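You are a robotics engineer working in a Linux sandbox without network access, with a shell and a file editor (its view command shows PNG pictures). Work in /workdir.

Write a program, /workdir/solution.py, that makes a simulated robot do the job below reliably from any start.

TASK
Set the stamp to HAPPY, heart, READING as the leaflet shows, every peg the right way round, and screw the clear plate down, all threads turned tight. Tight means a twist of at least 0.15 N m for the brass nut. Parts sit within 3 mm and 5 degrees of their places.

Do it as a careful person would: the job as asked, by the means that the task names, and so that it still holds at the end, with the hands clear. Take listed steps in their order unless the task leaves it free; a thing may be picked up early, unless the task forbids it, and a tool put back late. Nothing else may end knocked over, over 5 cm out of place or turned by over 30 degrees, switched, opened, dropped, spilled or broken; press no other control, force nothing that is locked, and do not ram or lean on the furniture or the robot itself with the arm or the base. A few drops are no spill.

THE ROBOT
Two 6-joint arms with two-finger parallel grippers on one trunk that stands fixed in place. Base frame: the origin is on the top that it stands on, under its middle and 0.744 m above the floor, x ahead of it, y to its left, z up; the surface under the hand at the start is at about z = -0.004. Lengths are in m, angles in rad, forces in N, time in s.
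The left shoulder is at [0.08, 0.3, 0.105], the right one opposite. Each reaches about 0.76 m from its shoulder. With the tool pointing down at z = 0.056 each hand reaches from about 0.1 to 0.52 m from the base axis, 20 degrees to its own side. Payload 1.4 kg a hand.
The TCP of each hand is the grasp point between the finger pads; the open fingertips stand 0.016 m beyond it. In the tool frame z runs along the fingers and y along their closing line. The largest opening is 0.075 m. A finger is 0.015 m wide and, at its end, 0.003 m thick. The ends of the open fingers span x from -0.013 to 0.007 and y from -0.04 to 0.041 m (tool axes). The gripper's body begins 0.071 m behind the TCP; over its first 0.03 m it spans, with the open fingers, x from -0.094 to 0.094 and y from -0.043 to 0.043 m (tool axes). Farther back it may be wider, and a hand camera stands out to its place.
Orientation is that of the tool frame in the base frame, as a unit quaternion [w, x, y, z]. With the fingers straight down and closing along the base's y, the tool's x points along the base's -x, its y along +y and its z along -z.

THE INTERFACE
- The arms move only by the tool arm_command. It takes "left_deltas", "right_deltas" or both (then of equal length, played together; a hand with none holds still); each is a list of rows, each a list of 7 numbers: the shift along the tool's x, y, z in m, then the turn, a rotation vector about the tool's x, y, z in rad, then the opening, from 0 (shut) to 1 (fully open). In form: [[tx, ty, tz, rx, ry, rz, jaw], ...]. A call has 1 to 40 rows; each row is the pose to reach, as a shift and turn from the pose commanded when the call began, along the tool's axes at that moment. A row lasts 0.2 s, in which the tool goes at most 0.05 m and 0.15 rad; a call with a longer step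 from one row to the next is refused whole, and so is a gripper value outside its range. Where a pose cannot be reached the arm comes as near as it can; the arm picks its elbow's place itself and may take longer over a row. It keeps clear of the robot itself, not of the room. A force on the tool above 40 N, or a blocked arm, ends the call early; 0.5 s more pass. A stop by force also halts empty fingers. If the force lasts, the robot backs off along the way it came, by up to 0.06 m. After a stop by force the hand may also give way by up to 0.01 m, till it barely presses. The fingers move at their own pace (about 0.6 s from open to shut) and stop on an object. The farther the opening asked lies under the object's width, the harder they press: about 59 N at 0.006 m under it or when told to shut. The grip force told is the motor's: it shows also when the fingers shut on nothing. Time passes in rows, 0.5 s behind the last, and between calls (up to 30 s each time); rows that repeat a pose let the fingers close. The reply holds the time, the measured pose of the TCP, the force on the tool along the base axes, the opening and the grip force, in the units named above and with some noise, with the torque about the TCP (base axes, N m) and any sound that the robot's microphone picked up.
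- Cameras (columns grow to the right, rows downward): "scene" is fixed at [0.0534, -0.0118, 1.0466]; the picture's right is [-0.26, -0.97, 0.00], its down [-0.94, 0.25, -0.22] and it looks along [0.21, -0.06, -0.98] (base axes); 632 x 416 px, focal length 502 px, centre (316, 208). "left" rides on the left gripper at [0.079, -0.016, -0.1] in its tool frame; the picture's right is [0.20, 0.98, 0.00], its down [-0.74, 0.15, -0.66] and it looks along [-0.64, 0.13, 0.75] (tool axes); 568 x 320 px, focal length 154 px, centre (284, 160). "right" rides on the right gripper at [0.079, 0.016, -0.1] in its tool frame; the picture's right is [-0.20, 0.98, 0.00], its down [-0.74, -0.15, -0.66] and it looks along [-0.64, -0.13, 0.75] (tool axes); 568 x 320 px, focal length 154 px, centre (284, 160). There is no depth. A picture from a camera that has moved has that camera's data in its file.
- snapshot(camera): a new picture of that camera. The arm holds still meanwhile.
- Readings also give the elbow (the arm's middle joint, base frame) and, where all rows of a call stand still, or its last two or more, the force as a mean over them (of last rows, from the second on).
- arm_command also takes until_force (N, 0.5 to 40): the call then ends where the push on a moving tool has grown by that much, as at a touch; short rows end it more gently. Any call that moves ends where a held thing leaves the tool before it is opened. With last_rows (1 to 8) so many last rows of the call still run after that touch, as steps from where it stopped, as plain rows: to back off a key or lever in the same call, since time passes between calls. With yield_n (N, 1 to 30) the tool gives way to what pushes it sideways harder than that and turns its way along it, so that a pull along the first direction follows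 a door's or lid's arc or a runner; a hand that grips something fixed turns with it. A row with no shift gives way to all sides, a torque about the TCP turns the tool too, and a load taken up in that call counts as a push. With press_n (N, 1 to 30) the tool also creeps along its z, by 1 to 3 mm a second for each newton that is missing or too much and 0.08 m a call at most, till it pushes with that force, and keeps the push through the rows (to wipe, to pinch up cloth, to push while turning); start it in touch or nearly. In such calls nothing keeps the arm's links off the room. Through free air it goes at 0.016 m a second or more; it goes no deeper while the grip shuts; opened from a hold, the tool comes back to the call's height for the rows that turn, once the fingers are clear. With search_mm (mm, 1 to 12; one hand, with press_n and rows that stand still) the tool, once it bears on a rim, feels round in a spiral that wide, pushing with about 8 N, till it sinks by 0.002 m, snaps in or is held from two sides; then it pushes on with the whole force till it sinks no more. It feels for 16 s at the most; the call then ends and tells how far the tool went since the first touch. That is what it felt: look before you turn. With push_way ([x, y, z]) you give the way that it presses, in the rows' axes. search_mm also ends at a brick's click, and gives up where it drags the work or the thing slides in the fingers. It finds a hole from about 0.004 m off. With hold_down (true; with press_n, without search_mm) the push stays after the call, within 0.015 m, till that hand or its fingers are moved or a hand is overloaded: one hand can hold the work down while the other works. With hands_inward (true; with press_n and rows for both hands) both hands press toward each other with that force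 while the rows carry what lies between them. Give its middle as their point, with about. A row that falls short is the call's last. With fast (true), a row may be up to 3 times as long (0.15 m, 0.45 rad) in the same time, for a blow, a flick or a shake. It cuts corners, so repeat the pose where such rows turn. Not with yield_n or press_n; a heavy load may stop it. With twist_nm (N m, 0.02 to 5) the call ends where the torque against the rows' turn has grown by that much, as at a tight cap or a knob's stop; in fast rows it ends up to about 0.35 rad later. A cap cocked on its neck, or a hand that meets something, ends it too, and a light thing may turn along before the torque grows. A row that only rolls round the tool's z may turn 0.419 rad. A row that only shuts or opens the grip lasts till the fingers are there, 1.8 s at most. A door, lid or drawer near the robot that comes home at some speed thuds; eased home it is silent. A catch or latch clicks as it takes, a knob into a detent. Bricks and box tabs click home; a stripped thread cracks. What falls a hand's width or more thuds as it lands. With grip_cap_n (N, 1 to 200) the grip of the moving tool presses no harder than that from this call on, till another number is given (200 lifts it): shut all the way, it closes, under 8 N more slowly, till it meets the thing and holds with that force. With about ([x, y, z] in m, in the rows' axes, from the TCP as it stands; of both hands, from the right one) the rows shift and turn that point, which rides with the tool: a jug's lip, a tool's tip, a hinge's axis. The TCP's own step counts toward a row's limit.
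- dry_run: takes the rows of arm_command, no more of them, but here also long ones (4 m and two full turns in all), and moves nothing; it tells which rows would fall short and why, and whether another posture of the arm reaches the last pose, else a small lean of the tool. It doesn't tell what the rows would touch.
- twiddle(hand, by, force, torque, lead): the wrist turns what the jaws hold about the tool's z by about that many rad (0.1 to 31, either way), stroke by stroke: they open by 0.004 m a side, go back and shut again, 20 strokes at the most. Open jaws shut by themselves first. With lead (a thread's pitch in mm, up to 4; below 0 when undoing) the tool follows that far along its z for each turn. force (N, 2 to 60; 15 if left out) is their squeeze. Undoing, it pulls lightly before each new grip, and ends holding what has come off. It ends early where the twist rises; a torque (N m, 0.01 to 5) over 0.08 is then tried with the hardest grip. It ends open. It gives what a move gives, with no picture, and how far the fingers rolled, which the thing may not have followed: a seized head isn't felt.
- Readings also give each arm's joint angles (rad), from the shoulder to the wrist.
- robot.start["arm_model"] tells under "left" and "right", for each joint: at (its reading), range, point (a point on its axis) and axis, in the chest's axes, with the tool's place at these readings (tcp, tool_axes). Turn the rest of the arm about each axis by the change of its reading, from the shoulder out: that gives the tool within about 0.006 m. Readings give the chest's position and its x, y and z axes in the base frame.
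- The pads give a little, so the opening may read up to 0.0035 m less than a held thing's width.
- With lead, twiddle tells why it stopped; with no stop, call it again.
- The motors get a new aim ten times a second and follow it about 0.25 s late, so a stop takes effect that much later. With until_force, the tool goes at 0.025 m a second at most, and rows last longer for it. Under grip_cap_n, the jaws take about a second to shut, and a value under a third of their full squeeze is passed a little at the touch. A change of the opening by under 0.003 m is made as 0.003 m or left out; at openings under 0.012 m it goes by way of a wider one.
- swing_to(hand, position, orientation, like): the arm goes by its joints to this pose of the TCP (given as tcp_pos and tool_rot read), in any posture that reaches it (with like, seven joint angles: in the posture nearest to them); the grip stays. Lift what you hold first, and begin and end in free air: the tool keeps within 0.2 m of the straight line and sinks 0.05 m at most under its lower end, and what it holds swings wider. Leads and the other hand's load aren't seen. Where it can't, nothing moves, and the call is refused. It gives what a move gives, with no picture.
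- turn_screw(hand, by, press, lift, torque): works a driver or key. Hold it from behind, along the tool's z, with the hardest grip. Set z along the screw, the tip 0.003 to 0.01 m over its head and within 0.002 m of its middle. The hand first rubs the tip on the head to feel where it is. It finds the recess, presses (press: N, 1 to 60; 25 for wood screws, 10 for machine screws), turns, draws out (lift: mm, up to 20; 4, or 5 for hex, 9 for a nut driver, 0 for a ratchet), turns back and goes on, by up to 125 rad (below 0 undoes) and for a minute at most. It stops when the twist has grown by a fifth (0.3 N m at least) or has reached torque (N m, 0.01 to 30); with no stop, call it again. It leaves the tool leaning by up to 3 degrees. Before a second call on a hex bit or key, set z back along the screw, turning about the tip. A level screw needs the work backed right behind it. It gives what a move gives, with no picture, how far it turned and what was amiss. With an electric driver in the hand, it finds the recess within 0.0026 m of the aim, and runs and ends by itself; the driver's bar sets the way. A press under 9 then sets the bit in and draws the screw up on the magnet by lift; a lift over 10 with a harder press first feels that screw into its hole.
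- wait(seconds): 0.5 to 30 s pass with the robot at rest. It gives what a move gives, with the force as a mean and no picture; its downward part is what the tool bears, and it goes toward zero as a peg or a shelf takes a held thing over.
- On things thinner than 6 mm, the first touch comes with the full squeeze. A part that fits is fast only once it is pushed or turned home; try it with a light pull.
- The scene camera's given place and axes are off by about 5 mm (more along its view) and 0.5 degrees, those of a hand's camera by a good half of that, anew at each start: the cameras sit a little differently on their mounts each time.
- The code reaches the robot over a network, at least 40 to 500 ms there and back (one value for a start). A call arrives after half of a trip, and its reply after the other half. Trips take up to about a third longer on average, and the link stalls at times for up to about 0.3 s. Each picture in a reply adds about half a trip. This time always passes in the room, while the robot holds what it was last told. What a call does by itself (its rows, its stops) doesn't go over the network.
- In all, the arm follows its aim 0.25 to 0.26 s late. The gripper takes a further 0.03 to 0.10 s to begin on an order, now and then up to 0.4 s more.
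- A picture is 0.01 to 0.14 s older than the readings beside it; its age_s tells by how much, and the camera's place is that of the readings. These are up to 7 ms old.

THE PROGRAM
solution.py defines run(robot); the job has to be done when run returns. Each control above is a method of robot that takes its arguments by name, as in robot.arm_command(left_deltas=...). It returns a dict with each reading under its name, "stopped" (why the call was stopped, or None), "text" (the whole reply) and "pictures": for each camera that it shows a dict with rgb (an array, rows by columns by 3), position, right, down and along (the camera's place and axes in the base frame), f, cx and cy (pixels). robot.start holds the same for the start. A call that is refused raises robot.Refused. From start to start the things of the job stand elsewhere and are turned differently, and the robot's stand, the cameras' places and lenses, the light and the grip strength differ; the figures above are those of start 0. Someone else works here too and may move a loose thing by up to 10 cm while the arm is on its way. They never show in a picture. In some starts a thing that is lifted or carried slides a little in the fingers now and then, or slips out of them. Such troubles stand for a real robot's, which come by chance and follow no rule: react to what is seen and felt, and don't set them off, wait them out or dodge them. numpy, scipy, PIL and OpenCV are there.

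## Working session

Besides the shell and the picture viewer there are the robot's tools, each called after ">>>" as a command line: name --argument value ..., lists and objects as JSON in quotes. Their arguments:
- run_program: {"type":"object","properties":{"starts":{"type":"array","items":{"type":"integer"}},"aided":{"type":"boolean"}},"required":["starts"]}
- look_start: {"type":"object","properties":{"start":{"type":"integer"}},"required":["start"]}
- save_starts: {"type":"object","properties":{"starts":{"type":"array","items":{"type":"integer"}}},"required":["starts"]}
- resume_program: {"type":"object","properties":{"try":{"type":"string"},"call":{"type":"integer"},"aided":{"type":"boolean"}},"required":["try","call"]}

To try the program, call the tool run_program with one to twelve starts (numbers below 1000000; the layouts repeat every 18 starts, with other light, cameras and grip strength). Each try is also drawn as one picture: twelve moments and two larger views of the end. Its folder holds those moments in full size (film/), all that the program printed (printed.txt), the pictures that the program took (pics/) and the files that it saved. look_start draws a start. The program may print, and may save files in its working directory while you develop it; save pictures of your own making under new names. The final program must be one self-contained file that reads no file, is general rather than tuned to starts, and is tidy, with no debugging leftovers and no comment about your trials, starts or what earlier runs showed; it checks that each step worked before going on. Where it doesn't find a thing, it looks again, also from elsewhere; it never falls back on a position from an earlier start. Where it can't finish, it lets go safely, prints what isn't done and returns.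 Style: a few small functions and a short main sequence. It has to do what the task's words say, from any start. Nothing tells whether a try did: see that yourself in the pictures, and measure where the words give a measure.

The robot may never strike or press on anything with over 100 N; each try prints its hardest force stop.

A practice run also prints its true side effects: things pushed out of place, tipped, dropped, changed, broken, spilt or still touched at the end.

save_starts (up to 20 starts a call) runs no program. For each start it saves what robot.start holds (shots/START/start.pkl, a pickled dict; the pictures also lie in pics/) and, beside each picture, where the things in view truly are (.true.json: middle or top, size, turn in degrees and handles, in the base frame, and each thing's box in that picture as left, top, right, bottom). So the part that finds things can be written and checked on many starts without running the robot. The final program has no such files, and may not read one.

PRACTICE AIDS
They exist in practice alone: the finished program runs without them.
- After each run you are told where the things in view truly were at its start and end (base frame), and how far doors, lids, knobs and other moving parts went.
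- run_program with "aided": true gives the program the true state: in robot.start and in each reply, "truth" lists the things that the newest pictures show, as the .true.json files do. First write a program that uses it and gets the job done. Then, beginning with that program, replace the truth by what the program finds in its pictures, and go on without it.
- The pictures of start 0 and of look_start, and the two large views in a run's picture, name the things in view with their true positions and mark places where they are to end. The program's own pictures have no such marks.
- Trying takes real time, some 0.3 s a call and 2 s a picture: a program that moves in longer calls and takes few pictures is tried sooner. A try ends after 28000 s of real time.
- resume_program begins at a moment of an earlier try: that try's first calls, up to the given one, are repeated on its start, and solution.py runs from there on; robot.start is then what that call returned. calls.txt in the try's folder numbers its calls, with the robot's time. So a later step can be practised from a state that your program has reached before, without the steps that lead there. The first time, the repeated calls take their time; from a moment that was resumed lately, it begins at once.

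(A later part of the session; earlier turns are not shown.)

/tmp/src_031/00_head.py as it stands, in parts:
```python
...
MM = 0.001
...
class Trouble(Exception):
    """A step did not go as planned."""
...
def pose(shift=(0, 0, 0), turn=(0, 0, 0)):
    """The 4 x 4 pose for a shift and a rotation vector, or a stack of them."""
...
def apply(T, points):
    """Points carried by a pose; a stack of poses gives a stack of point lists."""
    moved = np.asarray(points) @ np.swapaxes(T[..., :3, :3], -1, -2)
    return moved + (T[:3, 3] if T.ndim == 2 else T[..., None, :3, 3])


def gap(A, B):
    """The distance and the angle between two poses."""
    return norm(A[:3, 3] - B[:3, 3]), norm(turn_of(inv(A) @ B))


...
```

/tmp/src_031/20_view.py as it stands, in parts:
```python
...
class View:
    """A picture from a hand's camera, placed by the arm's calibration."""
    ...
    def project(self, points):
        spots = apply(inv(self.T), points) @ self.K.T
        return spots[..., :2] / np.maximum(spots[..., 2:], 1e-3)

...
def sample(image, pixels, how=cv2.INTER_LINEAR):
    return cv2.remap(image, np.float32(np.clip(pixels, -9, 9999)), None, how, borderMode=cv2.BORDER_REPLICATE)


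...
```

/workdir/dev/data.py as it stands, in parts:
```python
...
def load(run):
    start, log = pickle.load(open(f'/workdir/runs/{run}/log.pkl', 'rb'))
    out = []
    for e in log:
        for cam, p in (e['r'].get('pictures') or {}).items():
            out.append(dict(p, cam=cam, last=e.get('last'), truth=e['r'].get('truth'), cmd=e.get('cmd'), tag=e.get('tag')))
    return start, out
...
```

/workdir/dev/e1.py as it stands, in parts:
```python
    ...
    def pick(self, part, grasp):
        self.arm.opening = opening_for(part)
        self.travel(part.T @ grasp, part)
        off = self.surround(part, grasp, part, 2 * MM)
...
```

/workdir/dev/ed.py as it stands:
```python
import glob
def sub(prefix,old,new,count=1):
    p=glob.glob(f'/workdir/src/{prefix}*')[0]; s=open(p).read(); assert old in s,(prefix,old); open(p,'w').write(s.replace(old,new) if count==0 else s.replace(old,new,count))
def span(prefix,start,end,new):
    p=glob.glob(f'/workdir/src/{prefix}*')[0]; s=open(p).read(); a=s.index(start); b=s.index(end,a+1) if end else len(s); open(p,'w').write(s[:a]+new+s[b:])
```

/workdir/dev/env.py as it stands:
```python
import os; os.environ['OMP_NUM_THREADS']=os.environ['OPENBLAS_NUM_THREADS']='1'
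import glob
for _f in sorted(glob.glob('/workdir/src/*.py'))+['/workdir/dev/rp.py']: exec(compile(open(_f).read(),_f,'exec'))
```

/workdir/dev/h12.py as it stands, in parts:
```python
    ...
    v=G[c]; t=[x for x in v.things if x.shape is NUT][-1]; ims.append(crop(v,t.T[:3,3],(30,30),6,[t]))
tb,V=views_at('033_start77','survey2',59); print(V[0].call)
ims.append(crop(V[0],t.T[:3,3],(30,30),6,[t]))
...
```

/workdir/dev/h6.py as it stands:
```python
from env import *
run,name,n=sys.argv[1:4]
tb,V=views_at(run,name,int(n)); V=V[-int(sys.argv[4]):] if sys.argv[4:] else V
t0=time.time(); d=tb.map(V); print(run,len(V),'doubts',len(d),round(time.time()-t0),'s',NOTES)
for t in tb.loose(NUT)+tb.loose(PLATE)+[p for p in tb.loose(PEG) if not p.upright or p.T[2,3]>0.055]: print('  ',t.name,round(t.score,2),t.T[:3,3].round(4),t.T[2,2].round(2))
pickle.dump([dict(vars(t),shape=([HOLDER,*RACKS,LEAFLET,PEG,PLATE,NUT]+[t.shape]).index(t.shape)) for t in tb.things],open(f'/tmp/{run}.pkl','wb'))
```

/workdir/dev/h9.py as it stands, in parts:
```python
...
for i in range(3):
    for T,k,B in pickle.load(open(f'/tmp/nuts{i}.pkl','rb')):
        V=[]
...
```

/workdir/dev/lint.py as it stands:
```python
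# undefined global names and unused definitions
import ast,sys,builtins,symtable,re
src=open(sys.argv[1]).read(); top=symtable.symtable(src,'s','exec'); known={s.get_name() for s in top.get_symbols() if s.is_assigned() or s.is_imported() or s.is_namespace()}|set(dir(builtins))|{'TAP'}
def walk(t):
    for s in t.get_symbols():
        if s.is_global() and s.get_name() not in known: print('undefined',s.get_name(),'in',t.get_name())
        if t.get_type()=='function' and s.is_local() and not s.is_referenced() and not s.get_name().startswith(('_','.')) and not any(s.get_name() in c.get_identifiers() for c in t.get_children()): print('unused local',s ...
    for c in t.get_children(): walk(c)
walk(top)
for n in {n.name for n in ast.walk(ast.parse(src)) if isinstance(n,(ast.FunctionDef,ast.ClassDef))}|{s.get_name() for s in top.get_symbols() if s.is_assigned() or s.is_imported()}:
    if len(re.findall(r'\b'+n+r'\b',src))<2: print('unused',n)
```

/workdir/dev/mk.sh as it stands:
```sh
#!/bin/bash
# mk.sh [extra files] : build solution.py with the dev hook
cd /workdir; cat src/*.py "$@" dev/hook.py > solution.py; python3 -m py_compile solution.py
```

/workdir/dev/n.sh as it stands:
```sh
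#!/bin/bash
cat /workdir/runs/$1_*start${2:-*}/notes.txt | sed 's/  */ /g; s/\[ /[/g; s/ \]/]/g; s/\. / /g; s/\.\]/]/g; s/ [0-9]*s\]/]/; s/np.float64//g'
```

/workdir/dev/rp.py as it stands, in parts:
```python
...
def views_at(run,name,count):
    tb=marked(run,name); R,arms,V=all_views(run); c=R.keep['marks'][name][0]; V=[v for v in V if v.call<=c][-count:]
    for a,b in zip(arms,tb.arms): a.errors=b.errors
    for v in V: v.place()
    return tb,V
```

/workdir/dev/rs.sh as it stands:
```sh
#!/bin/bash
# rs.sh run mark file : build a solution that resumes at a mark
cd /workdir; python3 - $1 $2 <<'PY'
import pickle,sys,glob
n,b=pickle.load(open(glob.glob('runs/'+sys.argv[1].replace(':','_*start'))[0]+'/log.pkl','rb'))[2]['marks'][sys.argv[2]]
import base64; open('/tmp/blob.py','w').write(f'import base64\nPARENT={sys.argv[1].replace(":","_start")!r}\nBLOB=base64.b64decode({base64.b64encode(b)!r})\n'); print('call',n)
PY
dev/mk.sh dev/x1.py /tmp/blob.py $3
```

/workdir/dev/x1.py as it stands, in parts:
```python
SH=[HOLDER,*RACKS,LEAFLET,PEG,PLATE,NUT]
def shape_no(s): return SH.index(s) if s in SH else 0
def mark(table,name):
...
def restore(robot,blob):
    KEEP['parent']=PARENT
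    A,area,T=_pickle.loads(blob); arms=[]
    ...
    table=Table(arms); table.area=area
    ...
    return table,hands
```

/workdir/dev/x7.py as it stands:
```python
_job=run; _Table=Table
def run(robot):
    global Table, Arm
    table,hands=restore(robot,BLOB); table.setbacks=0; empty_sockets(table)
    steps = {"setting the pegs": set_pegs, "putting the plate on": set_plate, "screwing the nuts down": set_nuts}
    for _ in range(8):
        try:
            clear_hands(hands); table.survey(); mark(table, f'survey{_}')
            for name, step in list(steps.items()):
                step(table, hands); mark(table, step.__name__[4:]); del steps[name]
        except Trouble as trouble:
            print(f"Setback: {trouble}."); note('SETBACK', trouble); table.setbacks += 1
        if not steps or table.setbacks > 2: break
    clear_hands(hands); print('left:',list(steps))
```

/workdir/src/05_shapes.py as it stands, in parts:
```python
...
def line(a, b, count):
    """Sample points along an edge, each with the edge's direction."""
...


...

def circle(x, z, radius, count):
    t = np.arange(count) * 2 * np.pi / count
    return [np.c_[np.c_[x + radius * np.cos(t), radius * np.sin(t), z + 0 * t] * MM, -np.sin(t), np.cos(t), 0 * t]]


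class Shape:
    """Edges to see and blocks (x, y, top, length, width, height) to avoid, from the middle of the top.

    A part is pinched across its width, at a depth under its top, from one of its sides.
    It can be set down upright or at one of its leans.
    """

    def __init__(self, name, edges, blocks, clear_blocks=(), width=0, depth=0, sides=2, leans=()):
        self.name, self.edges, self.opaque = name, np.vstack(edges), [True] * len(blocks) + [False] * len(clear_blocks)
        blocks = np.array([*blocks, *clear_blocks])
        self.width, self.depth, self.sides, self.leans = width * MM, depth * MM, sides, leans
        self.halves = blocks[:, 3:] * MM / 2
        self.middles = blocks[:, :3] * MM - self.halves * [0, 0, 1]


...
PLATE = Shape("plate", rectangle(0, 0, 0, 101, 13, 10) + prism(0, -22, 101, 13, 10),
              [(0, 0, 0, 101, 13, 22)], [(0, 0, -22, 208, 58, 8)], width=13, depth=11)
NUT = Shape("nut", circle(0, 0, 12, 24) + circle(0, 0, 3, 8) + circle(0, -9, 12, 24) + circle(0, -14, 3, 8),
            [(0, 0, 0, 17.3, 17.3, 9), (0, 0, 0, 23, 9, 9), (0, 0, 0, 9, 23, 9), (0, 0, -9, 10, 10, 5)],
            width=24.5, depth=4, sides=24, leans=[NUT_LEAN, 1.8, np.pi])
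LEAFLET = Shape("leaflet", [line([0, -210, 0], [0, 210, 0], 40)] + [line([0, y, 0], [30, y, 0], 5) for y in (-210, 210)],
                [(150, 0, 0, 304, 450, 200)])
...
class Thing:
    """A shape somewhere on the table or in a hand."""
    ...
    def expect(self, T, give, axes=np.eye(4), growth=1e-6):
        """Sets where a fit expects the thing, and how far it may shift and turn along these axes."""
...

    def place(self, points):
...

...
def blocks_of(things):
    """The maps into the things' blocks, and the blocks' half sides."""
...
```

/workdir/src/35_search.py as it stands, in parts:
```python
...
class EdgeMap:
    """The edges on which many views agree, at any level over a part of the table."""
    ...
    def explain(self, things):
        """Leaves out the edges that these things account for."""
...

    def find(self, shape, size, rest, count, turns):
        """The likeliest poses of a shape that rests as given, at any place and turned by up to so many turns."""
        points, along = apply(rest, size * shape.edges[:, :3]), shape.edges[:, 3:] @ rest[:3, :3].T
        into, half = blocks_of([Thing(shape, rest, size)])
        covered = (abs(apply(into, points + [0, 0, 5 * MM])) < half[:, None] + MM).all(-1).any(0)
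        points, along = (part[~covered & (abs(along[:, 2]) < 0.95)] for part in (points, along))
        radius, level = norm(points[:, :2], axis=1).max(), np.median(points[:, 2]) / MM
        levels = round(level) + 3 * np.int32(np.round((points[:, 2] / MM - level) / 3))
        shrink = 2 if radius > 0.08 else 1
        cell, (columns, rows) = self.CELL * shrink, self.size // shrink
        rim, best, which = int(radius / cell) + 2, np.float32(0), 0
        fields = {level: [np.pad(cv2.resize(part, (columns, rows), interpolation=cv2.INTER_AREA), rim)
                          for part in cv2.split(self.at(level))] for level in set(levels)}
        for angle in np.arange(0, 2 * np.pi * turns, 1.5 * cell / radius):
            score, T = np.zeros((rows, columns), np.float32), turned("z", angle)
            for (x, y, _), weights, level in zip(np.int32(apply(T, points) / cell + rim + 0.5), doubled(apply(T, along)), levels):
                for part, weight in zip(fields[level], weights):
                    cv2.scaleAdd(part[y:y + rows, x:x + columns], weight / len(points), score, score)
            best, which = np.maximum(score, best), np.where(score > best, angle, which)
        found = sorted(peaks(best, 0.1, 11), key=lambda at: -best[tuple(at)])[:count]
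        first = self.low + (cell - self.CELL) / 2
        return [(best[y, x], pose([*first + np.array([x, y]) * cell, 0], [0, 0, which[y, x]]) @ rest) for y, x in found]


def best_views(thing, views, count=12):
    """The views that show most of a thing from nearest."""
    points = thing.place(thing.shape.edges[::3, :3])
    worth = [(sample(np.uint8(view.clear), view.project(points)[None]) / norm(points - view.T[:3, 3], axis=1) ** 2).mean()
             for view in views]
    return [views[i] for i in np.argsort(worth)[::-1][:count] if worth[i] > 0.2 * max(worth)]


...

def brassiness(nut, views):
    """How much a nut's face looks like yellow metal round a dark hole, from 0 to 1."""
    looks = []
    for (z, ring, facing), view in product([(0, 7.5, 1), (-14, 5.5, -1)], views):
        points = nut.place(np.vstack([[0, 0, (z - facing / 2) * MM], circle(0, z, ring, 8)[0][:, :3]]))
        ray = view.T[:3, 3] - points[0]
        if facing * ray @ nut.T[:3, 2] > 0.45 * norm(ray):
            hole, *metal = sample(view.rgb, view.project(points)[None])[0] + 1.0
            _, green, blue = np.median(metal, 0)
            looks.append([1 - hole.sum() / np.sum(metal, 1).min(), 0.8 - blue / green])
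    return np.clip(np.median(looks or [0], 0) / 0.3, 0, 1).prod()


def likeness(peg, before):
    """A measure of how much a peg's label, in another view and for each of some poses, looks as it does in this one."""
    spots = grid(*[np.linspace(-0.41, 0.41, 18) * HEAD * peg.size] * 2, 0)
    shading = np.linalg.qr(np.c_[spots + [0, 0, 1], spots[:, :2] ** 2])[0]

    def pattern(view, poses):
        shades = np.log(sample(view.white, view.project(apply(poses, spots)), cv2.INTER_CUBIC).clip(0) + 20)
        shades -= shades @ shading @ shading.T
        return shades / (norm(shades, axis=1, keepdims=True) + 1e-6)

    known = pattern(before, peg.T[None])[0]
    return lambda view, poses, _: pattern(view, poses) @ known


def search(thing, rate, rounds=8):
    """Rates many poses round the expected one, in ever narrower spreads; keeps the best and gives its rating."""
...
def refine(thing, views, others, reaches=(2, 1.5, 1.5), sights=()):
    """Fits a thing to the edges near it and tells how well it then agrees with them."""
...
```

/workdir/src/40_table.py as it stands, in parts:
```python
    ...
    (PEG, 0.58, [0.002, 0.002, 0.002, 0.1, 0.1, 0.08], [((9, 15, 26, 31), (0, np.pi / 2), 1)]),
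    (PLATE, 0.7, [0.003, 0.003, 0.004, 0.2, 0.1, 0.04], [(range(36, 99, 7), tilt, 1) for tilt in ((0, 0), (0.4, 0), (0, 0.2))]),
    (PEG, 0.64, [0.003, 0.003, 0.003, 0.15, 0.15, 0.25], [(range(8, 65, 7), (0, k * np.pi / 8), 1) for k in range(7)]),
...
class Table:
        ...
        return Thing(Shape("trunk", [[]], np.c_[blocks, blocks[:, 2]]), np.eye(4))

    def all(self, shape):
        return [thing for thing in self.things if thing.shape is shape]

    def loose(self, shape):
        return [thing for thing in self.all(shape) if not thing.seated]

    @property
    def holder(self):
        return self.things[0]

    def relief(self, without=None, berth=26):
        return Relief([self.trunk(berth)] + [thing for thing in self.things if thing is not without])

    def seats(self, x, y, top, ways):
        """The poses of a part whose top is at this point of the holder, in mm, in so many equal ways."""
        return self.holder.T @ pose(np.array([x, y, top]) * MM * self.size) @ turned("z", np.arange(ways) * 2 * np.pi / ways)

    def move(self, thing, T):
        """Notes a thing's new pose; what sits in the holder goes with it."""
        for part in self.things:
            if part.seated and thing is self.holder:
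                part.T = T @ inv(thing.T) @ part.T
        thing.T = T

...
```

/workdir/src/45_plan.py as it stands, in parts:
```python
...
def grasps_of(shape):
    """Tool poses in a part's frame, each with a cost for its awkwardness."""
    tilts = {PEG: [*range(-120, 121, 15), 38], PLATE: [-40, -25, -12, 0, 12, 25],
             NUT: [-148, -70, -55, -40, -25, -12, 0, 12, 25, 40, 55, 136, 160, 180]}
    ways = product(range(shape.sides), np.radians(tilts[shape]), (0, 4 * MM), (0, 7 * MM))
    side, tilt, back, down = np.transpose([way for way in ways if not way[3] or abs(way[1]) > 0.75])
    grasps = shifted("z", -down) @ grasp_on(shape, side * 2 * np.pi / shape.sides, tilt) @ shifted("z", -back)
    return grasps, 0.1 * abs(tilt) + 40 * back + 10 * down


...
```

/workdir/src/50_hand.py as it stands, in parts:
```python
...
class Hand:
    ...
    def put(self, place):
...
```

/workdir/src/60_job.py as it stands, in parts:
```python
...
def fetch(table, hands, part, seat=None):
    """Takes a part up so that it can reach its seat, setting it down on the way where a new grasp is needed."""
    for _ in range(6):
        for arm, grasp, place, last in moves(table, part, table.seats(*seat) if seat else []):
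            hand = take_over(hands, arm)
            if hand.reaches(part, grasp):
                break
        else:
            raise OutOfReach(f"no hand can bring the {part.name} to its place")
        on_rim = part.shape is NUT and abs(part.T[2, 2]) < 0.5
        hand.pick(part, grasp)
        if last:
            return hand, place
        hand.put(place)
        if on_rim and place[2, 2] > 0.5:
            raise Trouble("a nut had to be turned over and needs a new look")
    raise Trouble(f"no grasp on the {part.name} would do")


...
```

View /workdir/v/a.png

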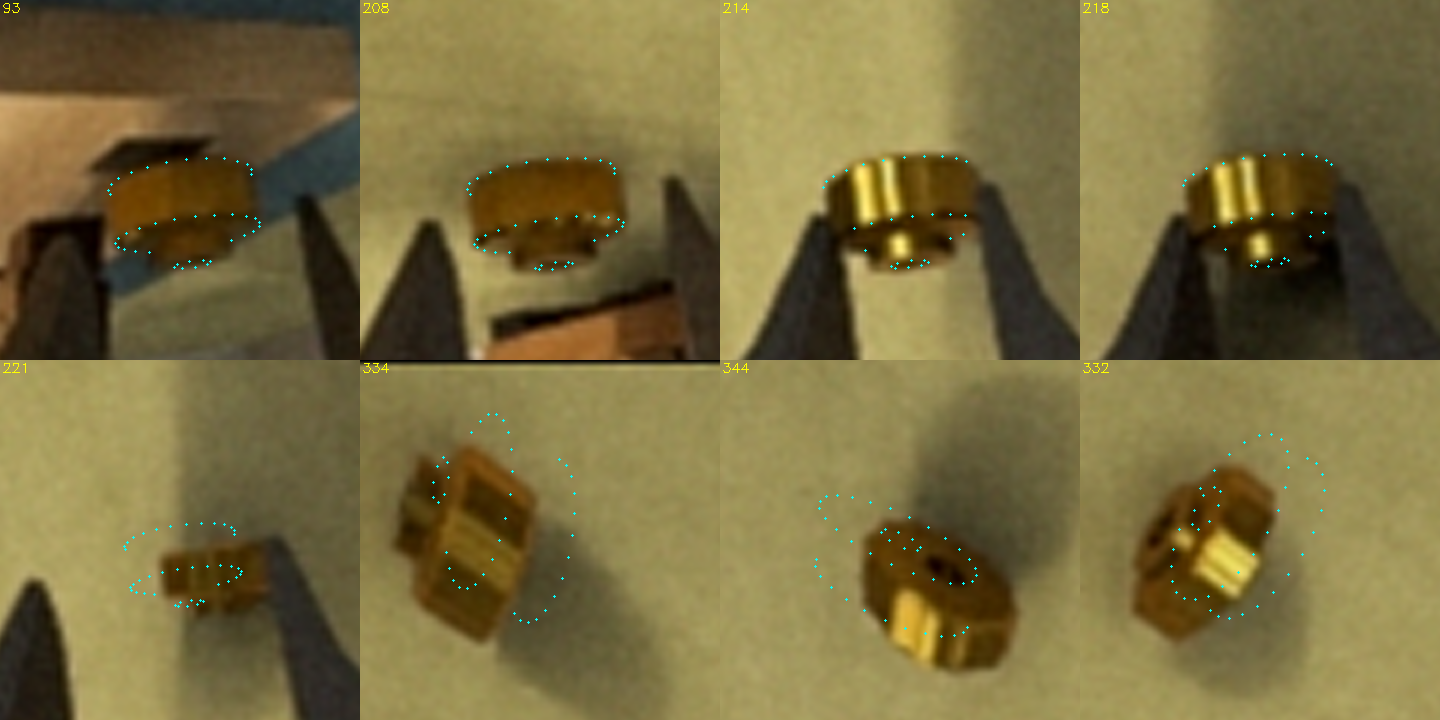

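```bash
cd /workdir/dev && cat > h11.py <<'E'
from env import *
run,name,X={'0':('032_start77','survey1',[0.2753,0.2861,0.0162]),'1':('033_start77','survey2',[0.1857,-0.2775,0.0117]),'2':(0,0,0)}[sys.argv[1]]
base=NUT.edges
ribs=lambda n,c,r=12,a=0,b=-9:np.vstack([line([*p[:2]/MM,a],[*p[:2]/MM,b],c) for p in circle(0,0,r,n)[0]])
M={'base':base,'24x2':np.vstack([base,ribs(24,2),circle(0,-14,6.8,12)[0]]),'24x1+':np.vstack([base,ribs(24,1),circle(0,-14,6.8,12)[0],ribs(12,1,6.8,-9,-14)]),'18x2+':np.vstack([base,ribs(18,2),circle(0,-14,6.8,16)[0],ribs(12,1,6.8,-9,-14)])}
if run:
  tb,V=views_at(run,name,58)
  E=EdgeMap(V, tb.area.min(0) - 0.08, tb.area.max(0) + [0.2, 0.08, 0]); E.explain(tb.things)
  for k in list(M)[1:]:
    NUT.edges=M[k]
    H=[h for lv in (12,18) for s in (1,-1) for h in E.find(NUT,tb.size,pose([0,0,lv*MM*tb.size],(0,s*np.pi/2,0)),25,0.5)]; H.sort(key=lambda h:-h[0]); o=[]
    for i,(s,T) in enumerate(H):
        if norm(T[:3,3]-X)<0.02 and len(o)<2:
            t=Thing(NUT,T,tb.size); t.expect(t.T,[.001,.002,.002,.15,.02,1e-4],t.T); B=best_views(t,V,10); search(t,partial(agreement,t,B,tb.things),10)
            o.append(f'#{i} {s:.2f} ag {refine(t,B,tb.things):.2f} br {brassiness(t,B):.2f} {brassiness(t,V):.2f} {t.T[:2,2].round(2)}')
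    print(run,k,round(float(H[0][0]),2),o)
else:
  N=[]
  for i in range(3):
    for T,k,B in pickle.load(open(f'/tmp/nuts{i}.pkl','rb')):
        V=[]
        for d in B: v=View.__new__(View); vars(v).update(d,arm=None,slopes=np.zeros((6,30))); V.append(v)
        N.append((T,k,V))
  R={a:[] for a in M}
  for T,k,V in N:
    for a,NUT.edges in M.items():
        t=Thing(NUT,T,k); t.expect(T,[.001,.001,.001,.08,.08,1e-4],T); search(t,partial(agreement,t,V,[]),3); R[a].append([refine(t,V,[]),gap(t.T,T)[0]*1000])
  z=np.array([T[2,2] for T,_,_ in N])
  for a,r in R.items(): r,d=np.array(r).T; print(a,[(r[s].mean().round(2).item(),r[s].min().round(2).item()) for s in (z>0.9,(z>0)&(z<0.9),z<0)],d.mean().round(2),d.max().round(2))
E
for i in 0 1 2; do python3 h11.py $i > /tmp/o$i 2>&1 & done; wait; cat /tmp/o[012]
```

```text
032_start77 24x2 0.32 ['#0 0.32 ag 0.36 br 0.00 0.00 [-0.61 -0.79]', '#1 0.29 ag 0.37 br 1.00 0.00 [0.61 0.79]']
032_start77 24x1+ 0.39 ['#6 0.31 ag 0.35 br 1.00 0.00 [0.6 0.8]', '#15 0.26 ag 0.30 br 0.00 0.00 [-0.61 -0.79]']
032_start77 18x2+ 0.28 ['#0 0.28 ag 0.34 br 1.00 0.00 [0.61 0.8 ]', '#4 0.25 ag 0.30 br 0.00 0.00 [-0.61 -0.79]']
033_start77 24x2 0.3 ['#0 0.30 ag 0.45 br 0.00 0.00 [-0.  1.]', '#1 0.28 ag 0.37 br 0.00 0.00 [-0. -1.]']
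033_start77 24x1+ 0.31 ['#7 0.26 ag 0.42 br 0.00 0.00 [-0.01  1.  ]', '#66 0.15 ag 0.11 br 0.00 0.00 [0.99 0.11]']
033_start77 18x2+ 0.26 ['#0 0.26 ag 0.42 br 0.07 0.00 [-0.  1.]', '#12 0.18 ag 0.30 br 0.00 0.00 [-0. -1.]']
base [(0.63, 0.54), (0.46, 0.32), (0.34, 0.34)] 0.29 0.63
24x2 [(0.37, 0.31), (0.37, 0.31), (0.19, 0.19)] 0.33 0.68
24x1+ [(0.45, 0.38), (0.37, 0.3), (0.2, 0.2)] 0.32 0.76
18x2+ [(0.4, 0.33), (0.34, 0.28), (0.18, 0.18)] 0.31 0.72
```

```bash
cd /workdir/dev && python3 - <<'E'
from ed import *
sub('05','class Shape:','''def facets(top, bottom, radius, count, samples):
    return [line([x, y, top], [x, y, bottom], samples) for x, y in circle(0, 0, radius, count)[0][:, :2] / MM]


class Shape:''')
sub('05','LEAFLET = Shape','''NUT_SIDE = np.vstack([NUT.edges] + facets(0, -9, 12, 18, 2) + circle(0, -14, 6.8, 16) + facets(-9, -14, 6.8, 12, 1))
LEAFLET = Shape''')
sub('05','''    @property
    def hull''','''    @property
    def on_rim(self):
        return self.shape is NUT and abs(self.T[2, 2]) < 0.4

    @property
    def edges(self):
        return NUT_SIDE if self.on_rim else self.shape.edges

    @property
    def hull''')
sub('05','def circle(x, z, radius','def circle(z, radius'); sub('05','x + radius * np.cos','radius * np.cos'); sub('05','circle(0, ','circle(',0)
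sub('30','thing.shape.edges','thing.edges',0); sub('35','thing.shape.edges','thing.edges',0)
sub('35','''        points, along = apply(rest, size * shape.edges[:, :3]), shape.edges[:, 3:] @ rest[:3, :3].T
        into, half = blocks_of([Thing(shape, rest, size)])
''','''        thing = Thing(shape, rest, size)
        points, along = thing.place(thing.edges[:, :3]), thing.edges[:, 3:] @ rest[:3, :3].T
        into, half = blocks_of([thing])
''')
span('35','def brassiness','def likeness','''def brassiness(nut, views):
    """How much a nut looks like yellow metal round a dark hole, from 0 to 1; on its rim, it shows no hole."""
    _, green, blue = np.median([sample(view.rgb, view.project(nut.middle)[None, None])[0, 0] for view in views], 0) + 1
    contrasts = []
    for (z, ring, facing), view in product([(0, 7.5, 1), (-14, 5.5, -1)], views):
        points = nut.place(np.vstack([[0, 0, (z - facing / 2) * MM], circle(z, ring, 8)[0][:, :3]]))
        ray = view.T[:3, 3] - points[0]
        if facing * ray @ nut.T[:3, 2] > 0.45 * norm(ray):
            hole, *metal = sample(view.rgb, view.project(points)[None])[0].sum(1) + 1
            contrasts.append(1 - hole / min(metal))
    return np.clip(np.array([0.75 - blue / green, nut.on_rim or np.median(contrasts or 0)]) / 0.3, 0, 1).prod()


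''')
sub('35','''    _, green, blue = np.median([sample(view.rgb, view.project(nut.middle)[None, None])[0, 0] for view in views], 0) + 1
''','''    core = nut.place(circle(-4.5, 8, 12)[0][:, :3])
    _, green, blue = np.vstack([sample(view.rgb, view.project(core)[None])[0] for view in views] + [[0, 0, 0]]).T + 1
''')
sub('35','0.75 - blue / green,','0.75 - np.median(blue / green),')
sub('40','    (PLATE, 0.7,','''    (NUT, 0.42, [0.001, 0.002, 0.002, 0.15, 0.02, 1e-4], [((12, 18), (0, k * np.pi / 2), 0.5) for k in (1, -1)]),
    (PLATE, 0.7,''')
span('60','        on_rim = part.shape','    raise Trouble(f"no grasp','''        hand.pick(part, grasp)
        if last:
            return hand, place
        hand.put(place)
        if part.on_rim:
            raise Trouble("a nut had to be stood on its rim and may have rolled")
''')
sub('45','if not way[3] or abs(way[1]) > 0.75]','if not way[3] or 0.75 < abs(way[1]) < (2.2 if way[2] else 4)]')
E
sed -n '/^def grasps_of/,/^def opening/p' ../src/45_plan.py; (python3 h6.py 032_start77 survey1 58 & python3 h6.py 033_start77 survey2 58 & python3 h6.py 031_start77 survey1 40; wait;  python3 h6.py 032_start77 survey2 58 & python3 h6.py 032_start77 survey3 58 & python3 h6.py 030_start54 survey0 62; wait) 2>&1 | cut -c1-420 | grep -E 'nut|rror|File' | sed "s/'rejected p[^']*', //g"
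```

```text
def grasps_of(shape):
    """Tool poses in a part's frame, each with a cost for its awkwardness."""
    tilts = {PEG: [*range(-120, 121, 15), 38], PLATE: [-40, -25, -12, 0, 12, 25],
             NUT: [-148, -70, -55, -40, -25, -12, 0, 12, 25, 40, 55, 136, 160, 180]}
    ways = product(range(shape.sides), np.radians(tilts[shape]), (0, 4 * MM), (0, 7 * MM))
    side, tilt, back, down = np.transpose([way for way in ways if not way[3] or 0.75 < abs(way[1]) < (2.2 if way[2] else 4)])
    grasps = shifted("z", -down) @ grasp_on(shape, side * 2 * np.pi / shape.sides, tilt) @ shifted("z", -back)
    return grasps, 0.1 * abs(tilt) + 40 * back + 10 * down


def opening_for(thing):
031_start77 40 doubts 0 27 s ['rejected nut 0.0 [0.3845 0.3461 0.028 ] least taken 0.54']
   nut 0.54 [ 0.3986 -0.2403  0.0166] -1.0
033_start77 58 doubts 0 40 s ['rejected nut 0.0 [ 0.1924 -0.2822  0.0144] least taken 9', 'rejected nut 0.0 [0.1554 0.4401 0.0121] least taken 0.55']
   nut 0.55 [ 0.1924 -0.2798  0.0103] 0.0
032_start77 58 doubts 0 41 s ['rejected nut 0.0 [0.2685 0.2802 0.0202] least taken 9', 'rejected nut 0.24 [0.1216 0.4802 0.0159] least taken 0.47']
   nut 0.47 [0.2731 0.2857 0.0175] 0.02
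032_start77 58 doubts 0 45 s ['rejected nut 0.0 [0.2681 0.2809 0.0199] least taken 9', 'rejected nut 0.22 [0.1347 0.4571 0.0141] least taken 0.5']
   nut 0.5 [0.2729 0.286  0.0166] 0.0
032_start77 58 doubts 0 46 s ['rejected nut 0.0 [0.269  0.2796 0.0206] least taken 9', 'rejected nut 0.22 [0.1272 0.4678 0.0163] least taken 0.43']
   nut 0.43 [0.273  0.2854 0.0173] 0.02
030_start54 62 doubts 0 61 s ['rejected nut 0.05 [0.2481 0.0519 0.0173] least taken 0.55', 'rejected peg 0.49 [0.2083 0.4582 0.03  ] least taken 0.9']
   nut 0.83 [ 0.4713 -0.1948  0.0193] 1.0
   nut 0.55 [ 0.3001 -0.4299  0.0153] 0.79
```

```bash
cd /workdir/dev && python3 - <<'E'
from ed import *
sub('40','(NUT, 0.42,','(NUT, 0.38,')
E
sed -i 's/table.setbacks > 2/table.setbacks > 3/' x7.py; ./rs.sh 031:77 survey1 dev/x7.py
```

```text
call 579
```

>>> resume_program --try "031_start77" --call 579

```text
start 77: the program ran to its end; ended at 3187 s after 879 calls; force stops 0; side effects: none; picture: runs/034_start77/film.png
truly, at the start (base frame, m): stamp holder middle [0.291, -0.028, 0.022], turned -172.0 degrees; letter a peg middle [0.323, 0.229, 0.017], turned -83.0 degrees; letter a peg middle [0.328, 0.192, 0.017], turned -83.0 degrees; letter d peg middle [0.282, 0.224, 0.017], turned -83.0 degrees; letter e peg middle [0.291, 0.089, 0.011], turned -123.0 degrees; letter g peg middle [0.291, 0.149, 0.017], turned -83.0 degrees; letter h peg middle [0.142, 0.197, 0.011], turned -93.0 degrees; letter i peg middle [0.251, 0.093, 0.011], turned -80.0 degrees; letter n peg middle [0.402, -0.206, 0.017], turned 16.0 degrees; letter p peg middle [0.386, -0.312, 0.017], turned -82.0 degrees; letter p peg middle [0.334, -0.244, 0.017], turned -82.0 degrees; letter r peg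 middle [0.339, -0.281, 0.017], turned -82.0 degrees; letter y peg middle [0.22, -0.178, 0.011], turned 115.0 degrees; heart peg middle [0.236, -0.282, 0.017], turned 56.0 degrees; press plate middle [0.277, 0.3, 0.023], turned 7.0 degrees; brass nut middle [0.266, -0.378, 0.004], turned -136.0 degrees
truly, at the end (base frame, m): stamp holder middle [0.292, -0.026, 0.022], turned -168.0 degrees; letter a peg middle [0.306, -0.006, 0.013], turned -168.0 degrees; letter a peg middle [0.323, -0.037, 0.013], turned -168.0 degrees; letter d peg middle [0.288, -0.01, 0.013], turned -168.0 degrees; letter e peg middle [0.325, -0.002, 0.013], turned -168.0 degrees; letter g peg middle [0.233, -0.022, 0.013], turned -168.0 degrees; letter h peg middle [0.341, -0.033, 0.013], turned -168.0 degrees; letter i peg middle [0.27, -0.014, 0.013], turned 12.0 degrees; letter n peg middle [0.251, -0.017, 0.013], turned 12.0 degrees; letter p peg middle [0.304, -0.041, 0.013], turned -168.0 degrees; letter p peg middle [0.286, -0.045, 0.013], turned -168.0 degrees; letter r peg middle [0.343, 0.002, 0.013], turned -168.0 degrees; letter y peg middle [0.268, -0.049, 0.013], turned -168.0 degrees; heart peg middle [0.249, -0.053, 0.013], turned -168.0 degrees; press plate middle [0.292, -0.026, 0.047], turned -168.0 degrees; brass nut middle [0.371, -0.009, 0.045], turned -44.0 degrees
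Setback: the nut is no longer where it was.
left: []
```

```bash
cd /workdir/dev && ./n.sh 034 77 | grep -E 'plan|SETB|MARK|PECK|HOME|cpu' | cut -c1-100; ./n.sh 034 77 | grep -c STROKE;  ./n.sh 034 77 | grep  STROKE | tail -4; ./n.sh 034 77 | grep -E 'miss|STROKE' | tail -60 | head -24 | sed 's/ slop.*//' | cut -c1-60 | paste - - -
```

```text
[87] MARK survey0
[87] MARK pegs
[87] MARK plate
[87] plan nut right cost 0.39 6.55 tilt -0.0 False
[106] plan nut right cost 0.59 5.01 tilt 44.0 False
[125] SETBACK the nut is no longer where it was
[211] MARK survey1
[211] plan nut right cost 0.71 1.94 tilt 40.0 True
[228] PECK nut [0 0.1] 0.9 [0.4 0.4 0.1] [0.5, -0.2, -0.8]
[230] HOME nut [-0.2 0] -1.8 [0.2 0.7 -0.6] [-0.5, -0.5, -1.4]
[876] MARK nuts
[879] cpu 132 rss 382
48
[835] STROKE 6.93 0.07 : 2 2 5 -1 H -167.2
[846] STROKE 7.2 0.07 : -1 1 -2 10 H -167.5
[858] STROKE 7.35 0.07 : 21 12 -6 STOP H -168.3
[872] STROKE 7.25 0.05 : -10 STOP H -167.8
[559] STROKE 4.64 0.07 : -1 0 0 1 H -167.4	[570] miss [-2.6 -2.6 0.2 15.9 -29.2 7.5]	[572] miss [2.2 -0.3 -2.4 -0.9 20.9 -5.8]
[574] miss [1.4 1 -0.9 1.9 -1.8 2.7]	[580] STROKE 4.39 0.05 : 0 2 1 2 H -167.0	[585] miss [-1.8 -0.2 -0.4 6 5 -2.2]
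[591] STROKE 4.66 0.05 : 3 -4 1 0 H -167.0	[596] miss [0.9 -2 -0.6 4.2 1.8 4.6]	[602] STROKE 4.93 0.05 : -3 -4 -7 -2 H -167.0
[607] miss [0.7 1.2 -0.5 -4.1 -0.5 -1.4]	[613] STROKE 5.16 0.05 : -3 -4 -4 -1 H -167.0	[623] miss [-0.6 -3 -1.4 18.7 13.3 -1.2]
[625] miss [0.2 0.2 1 -15.6 -18.9 3.7]	[631] STROKE 4.89 0.07 : -4 1 -2 -1 H -167.3	[636] miss [-0.6 -0.6 1.1 -12.7 -8.6 3.6]
[642] STROKE 5.14 0.07 : -5 0 -2 -3 H -167.4	[647] miss [0.2 -0.2 -0.1 -4.7 -2.5 -0.4]	[653] STROKE 5.39 0.07 : -3 -3 -8 0 H -167.5
[658] miss [0.4 -1.6 1 -1 -4.4 -4.1]	[664] STROKE 5.63 0.07 : -3 0 -4 -2 H -167.6	[673] miss [-1.3 -4.4 -0.9 20.5 -29 6.6]
[675] miss [-0.9 0.6 -1.1 -0.3 7.4 -3.6]	[681] STROKE 5.42 0.05 : -1 0 -1 0 H -167.4	[686] miss [1.4 -0.6 -1.2 7.5 9.7 9.8]
```

View /workdir/runs/034_start77/film.png

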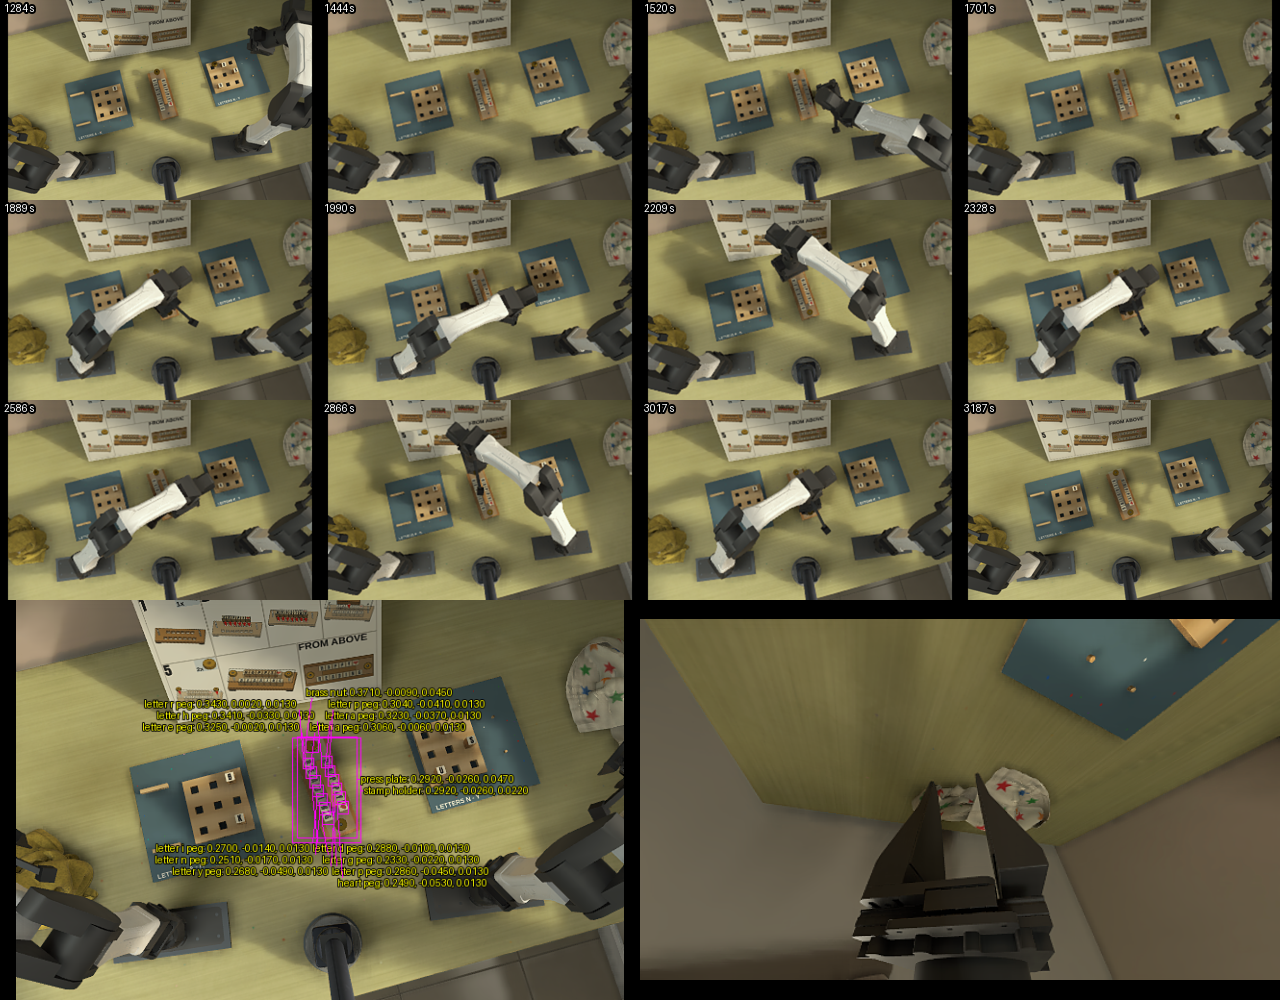

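```bash
cd /workdir && dev/mk.sh dev/x1.py && python3 dev/lint.py solution.py | grep -v 'unused local' | head
```

```text
undefined PARENT in restore
unused cdist
unused MAT_TOP
unused PEG_LENGTH
unused restore
unused __getattr__
```

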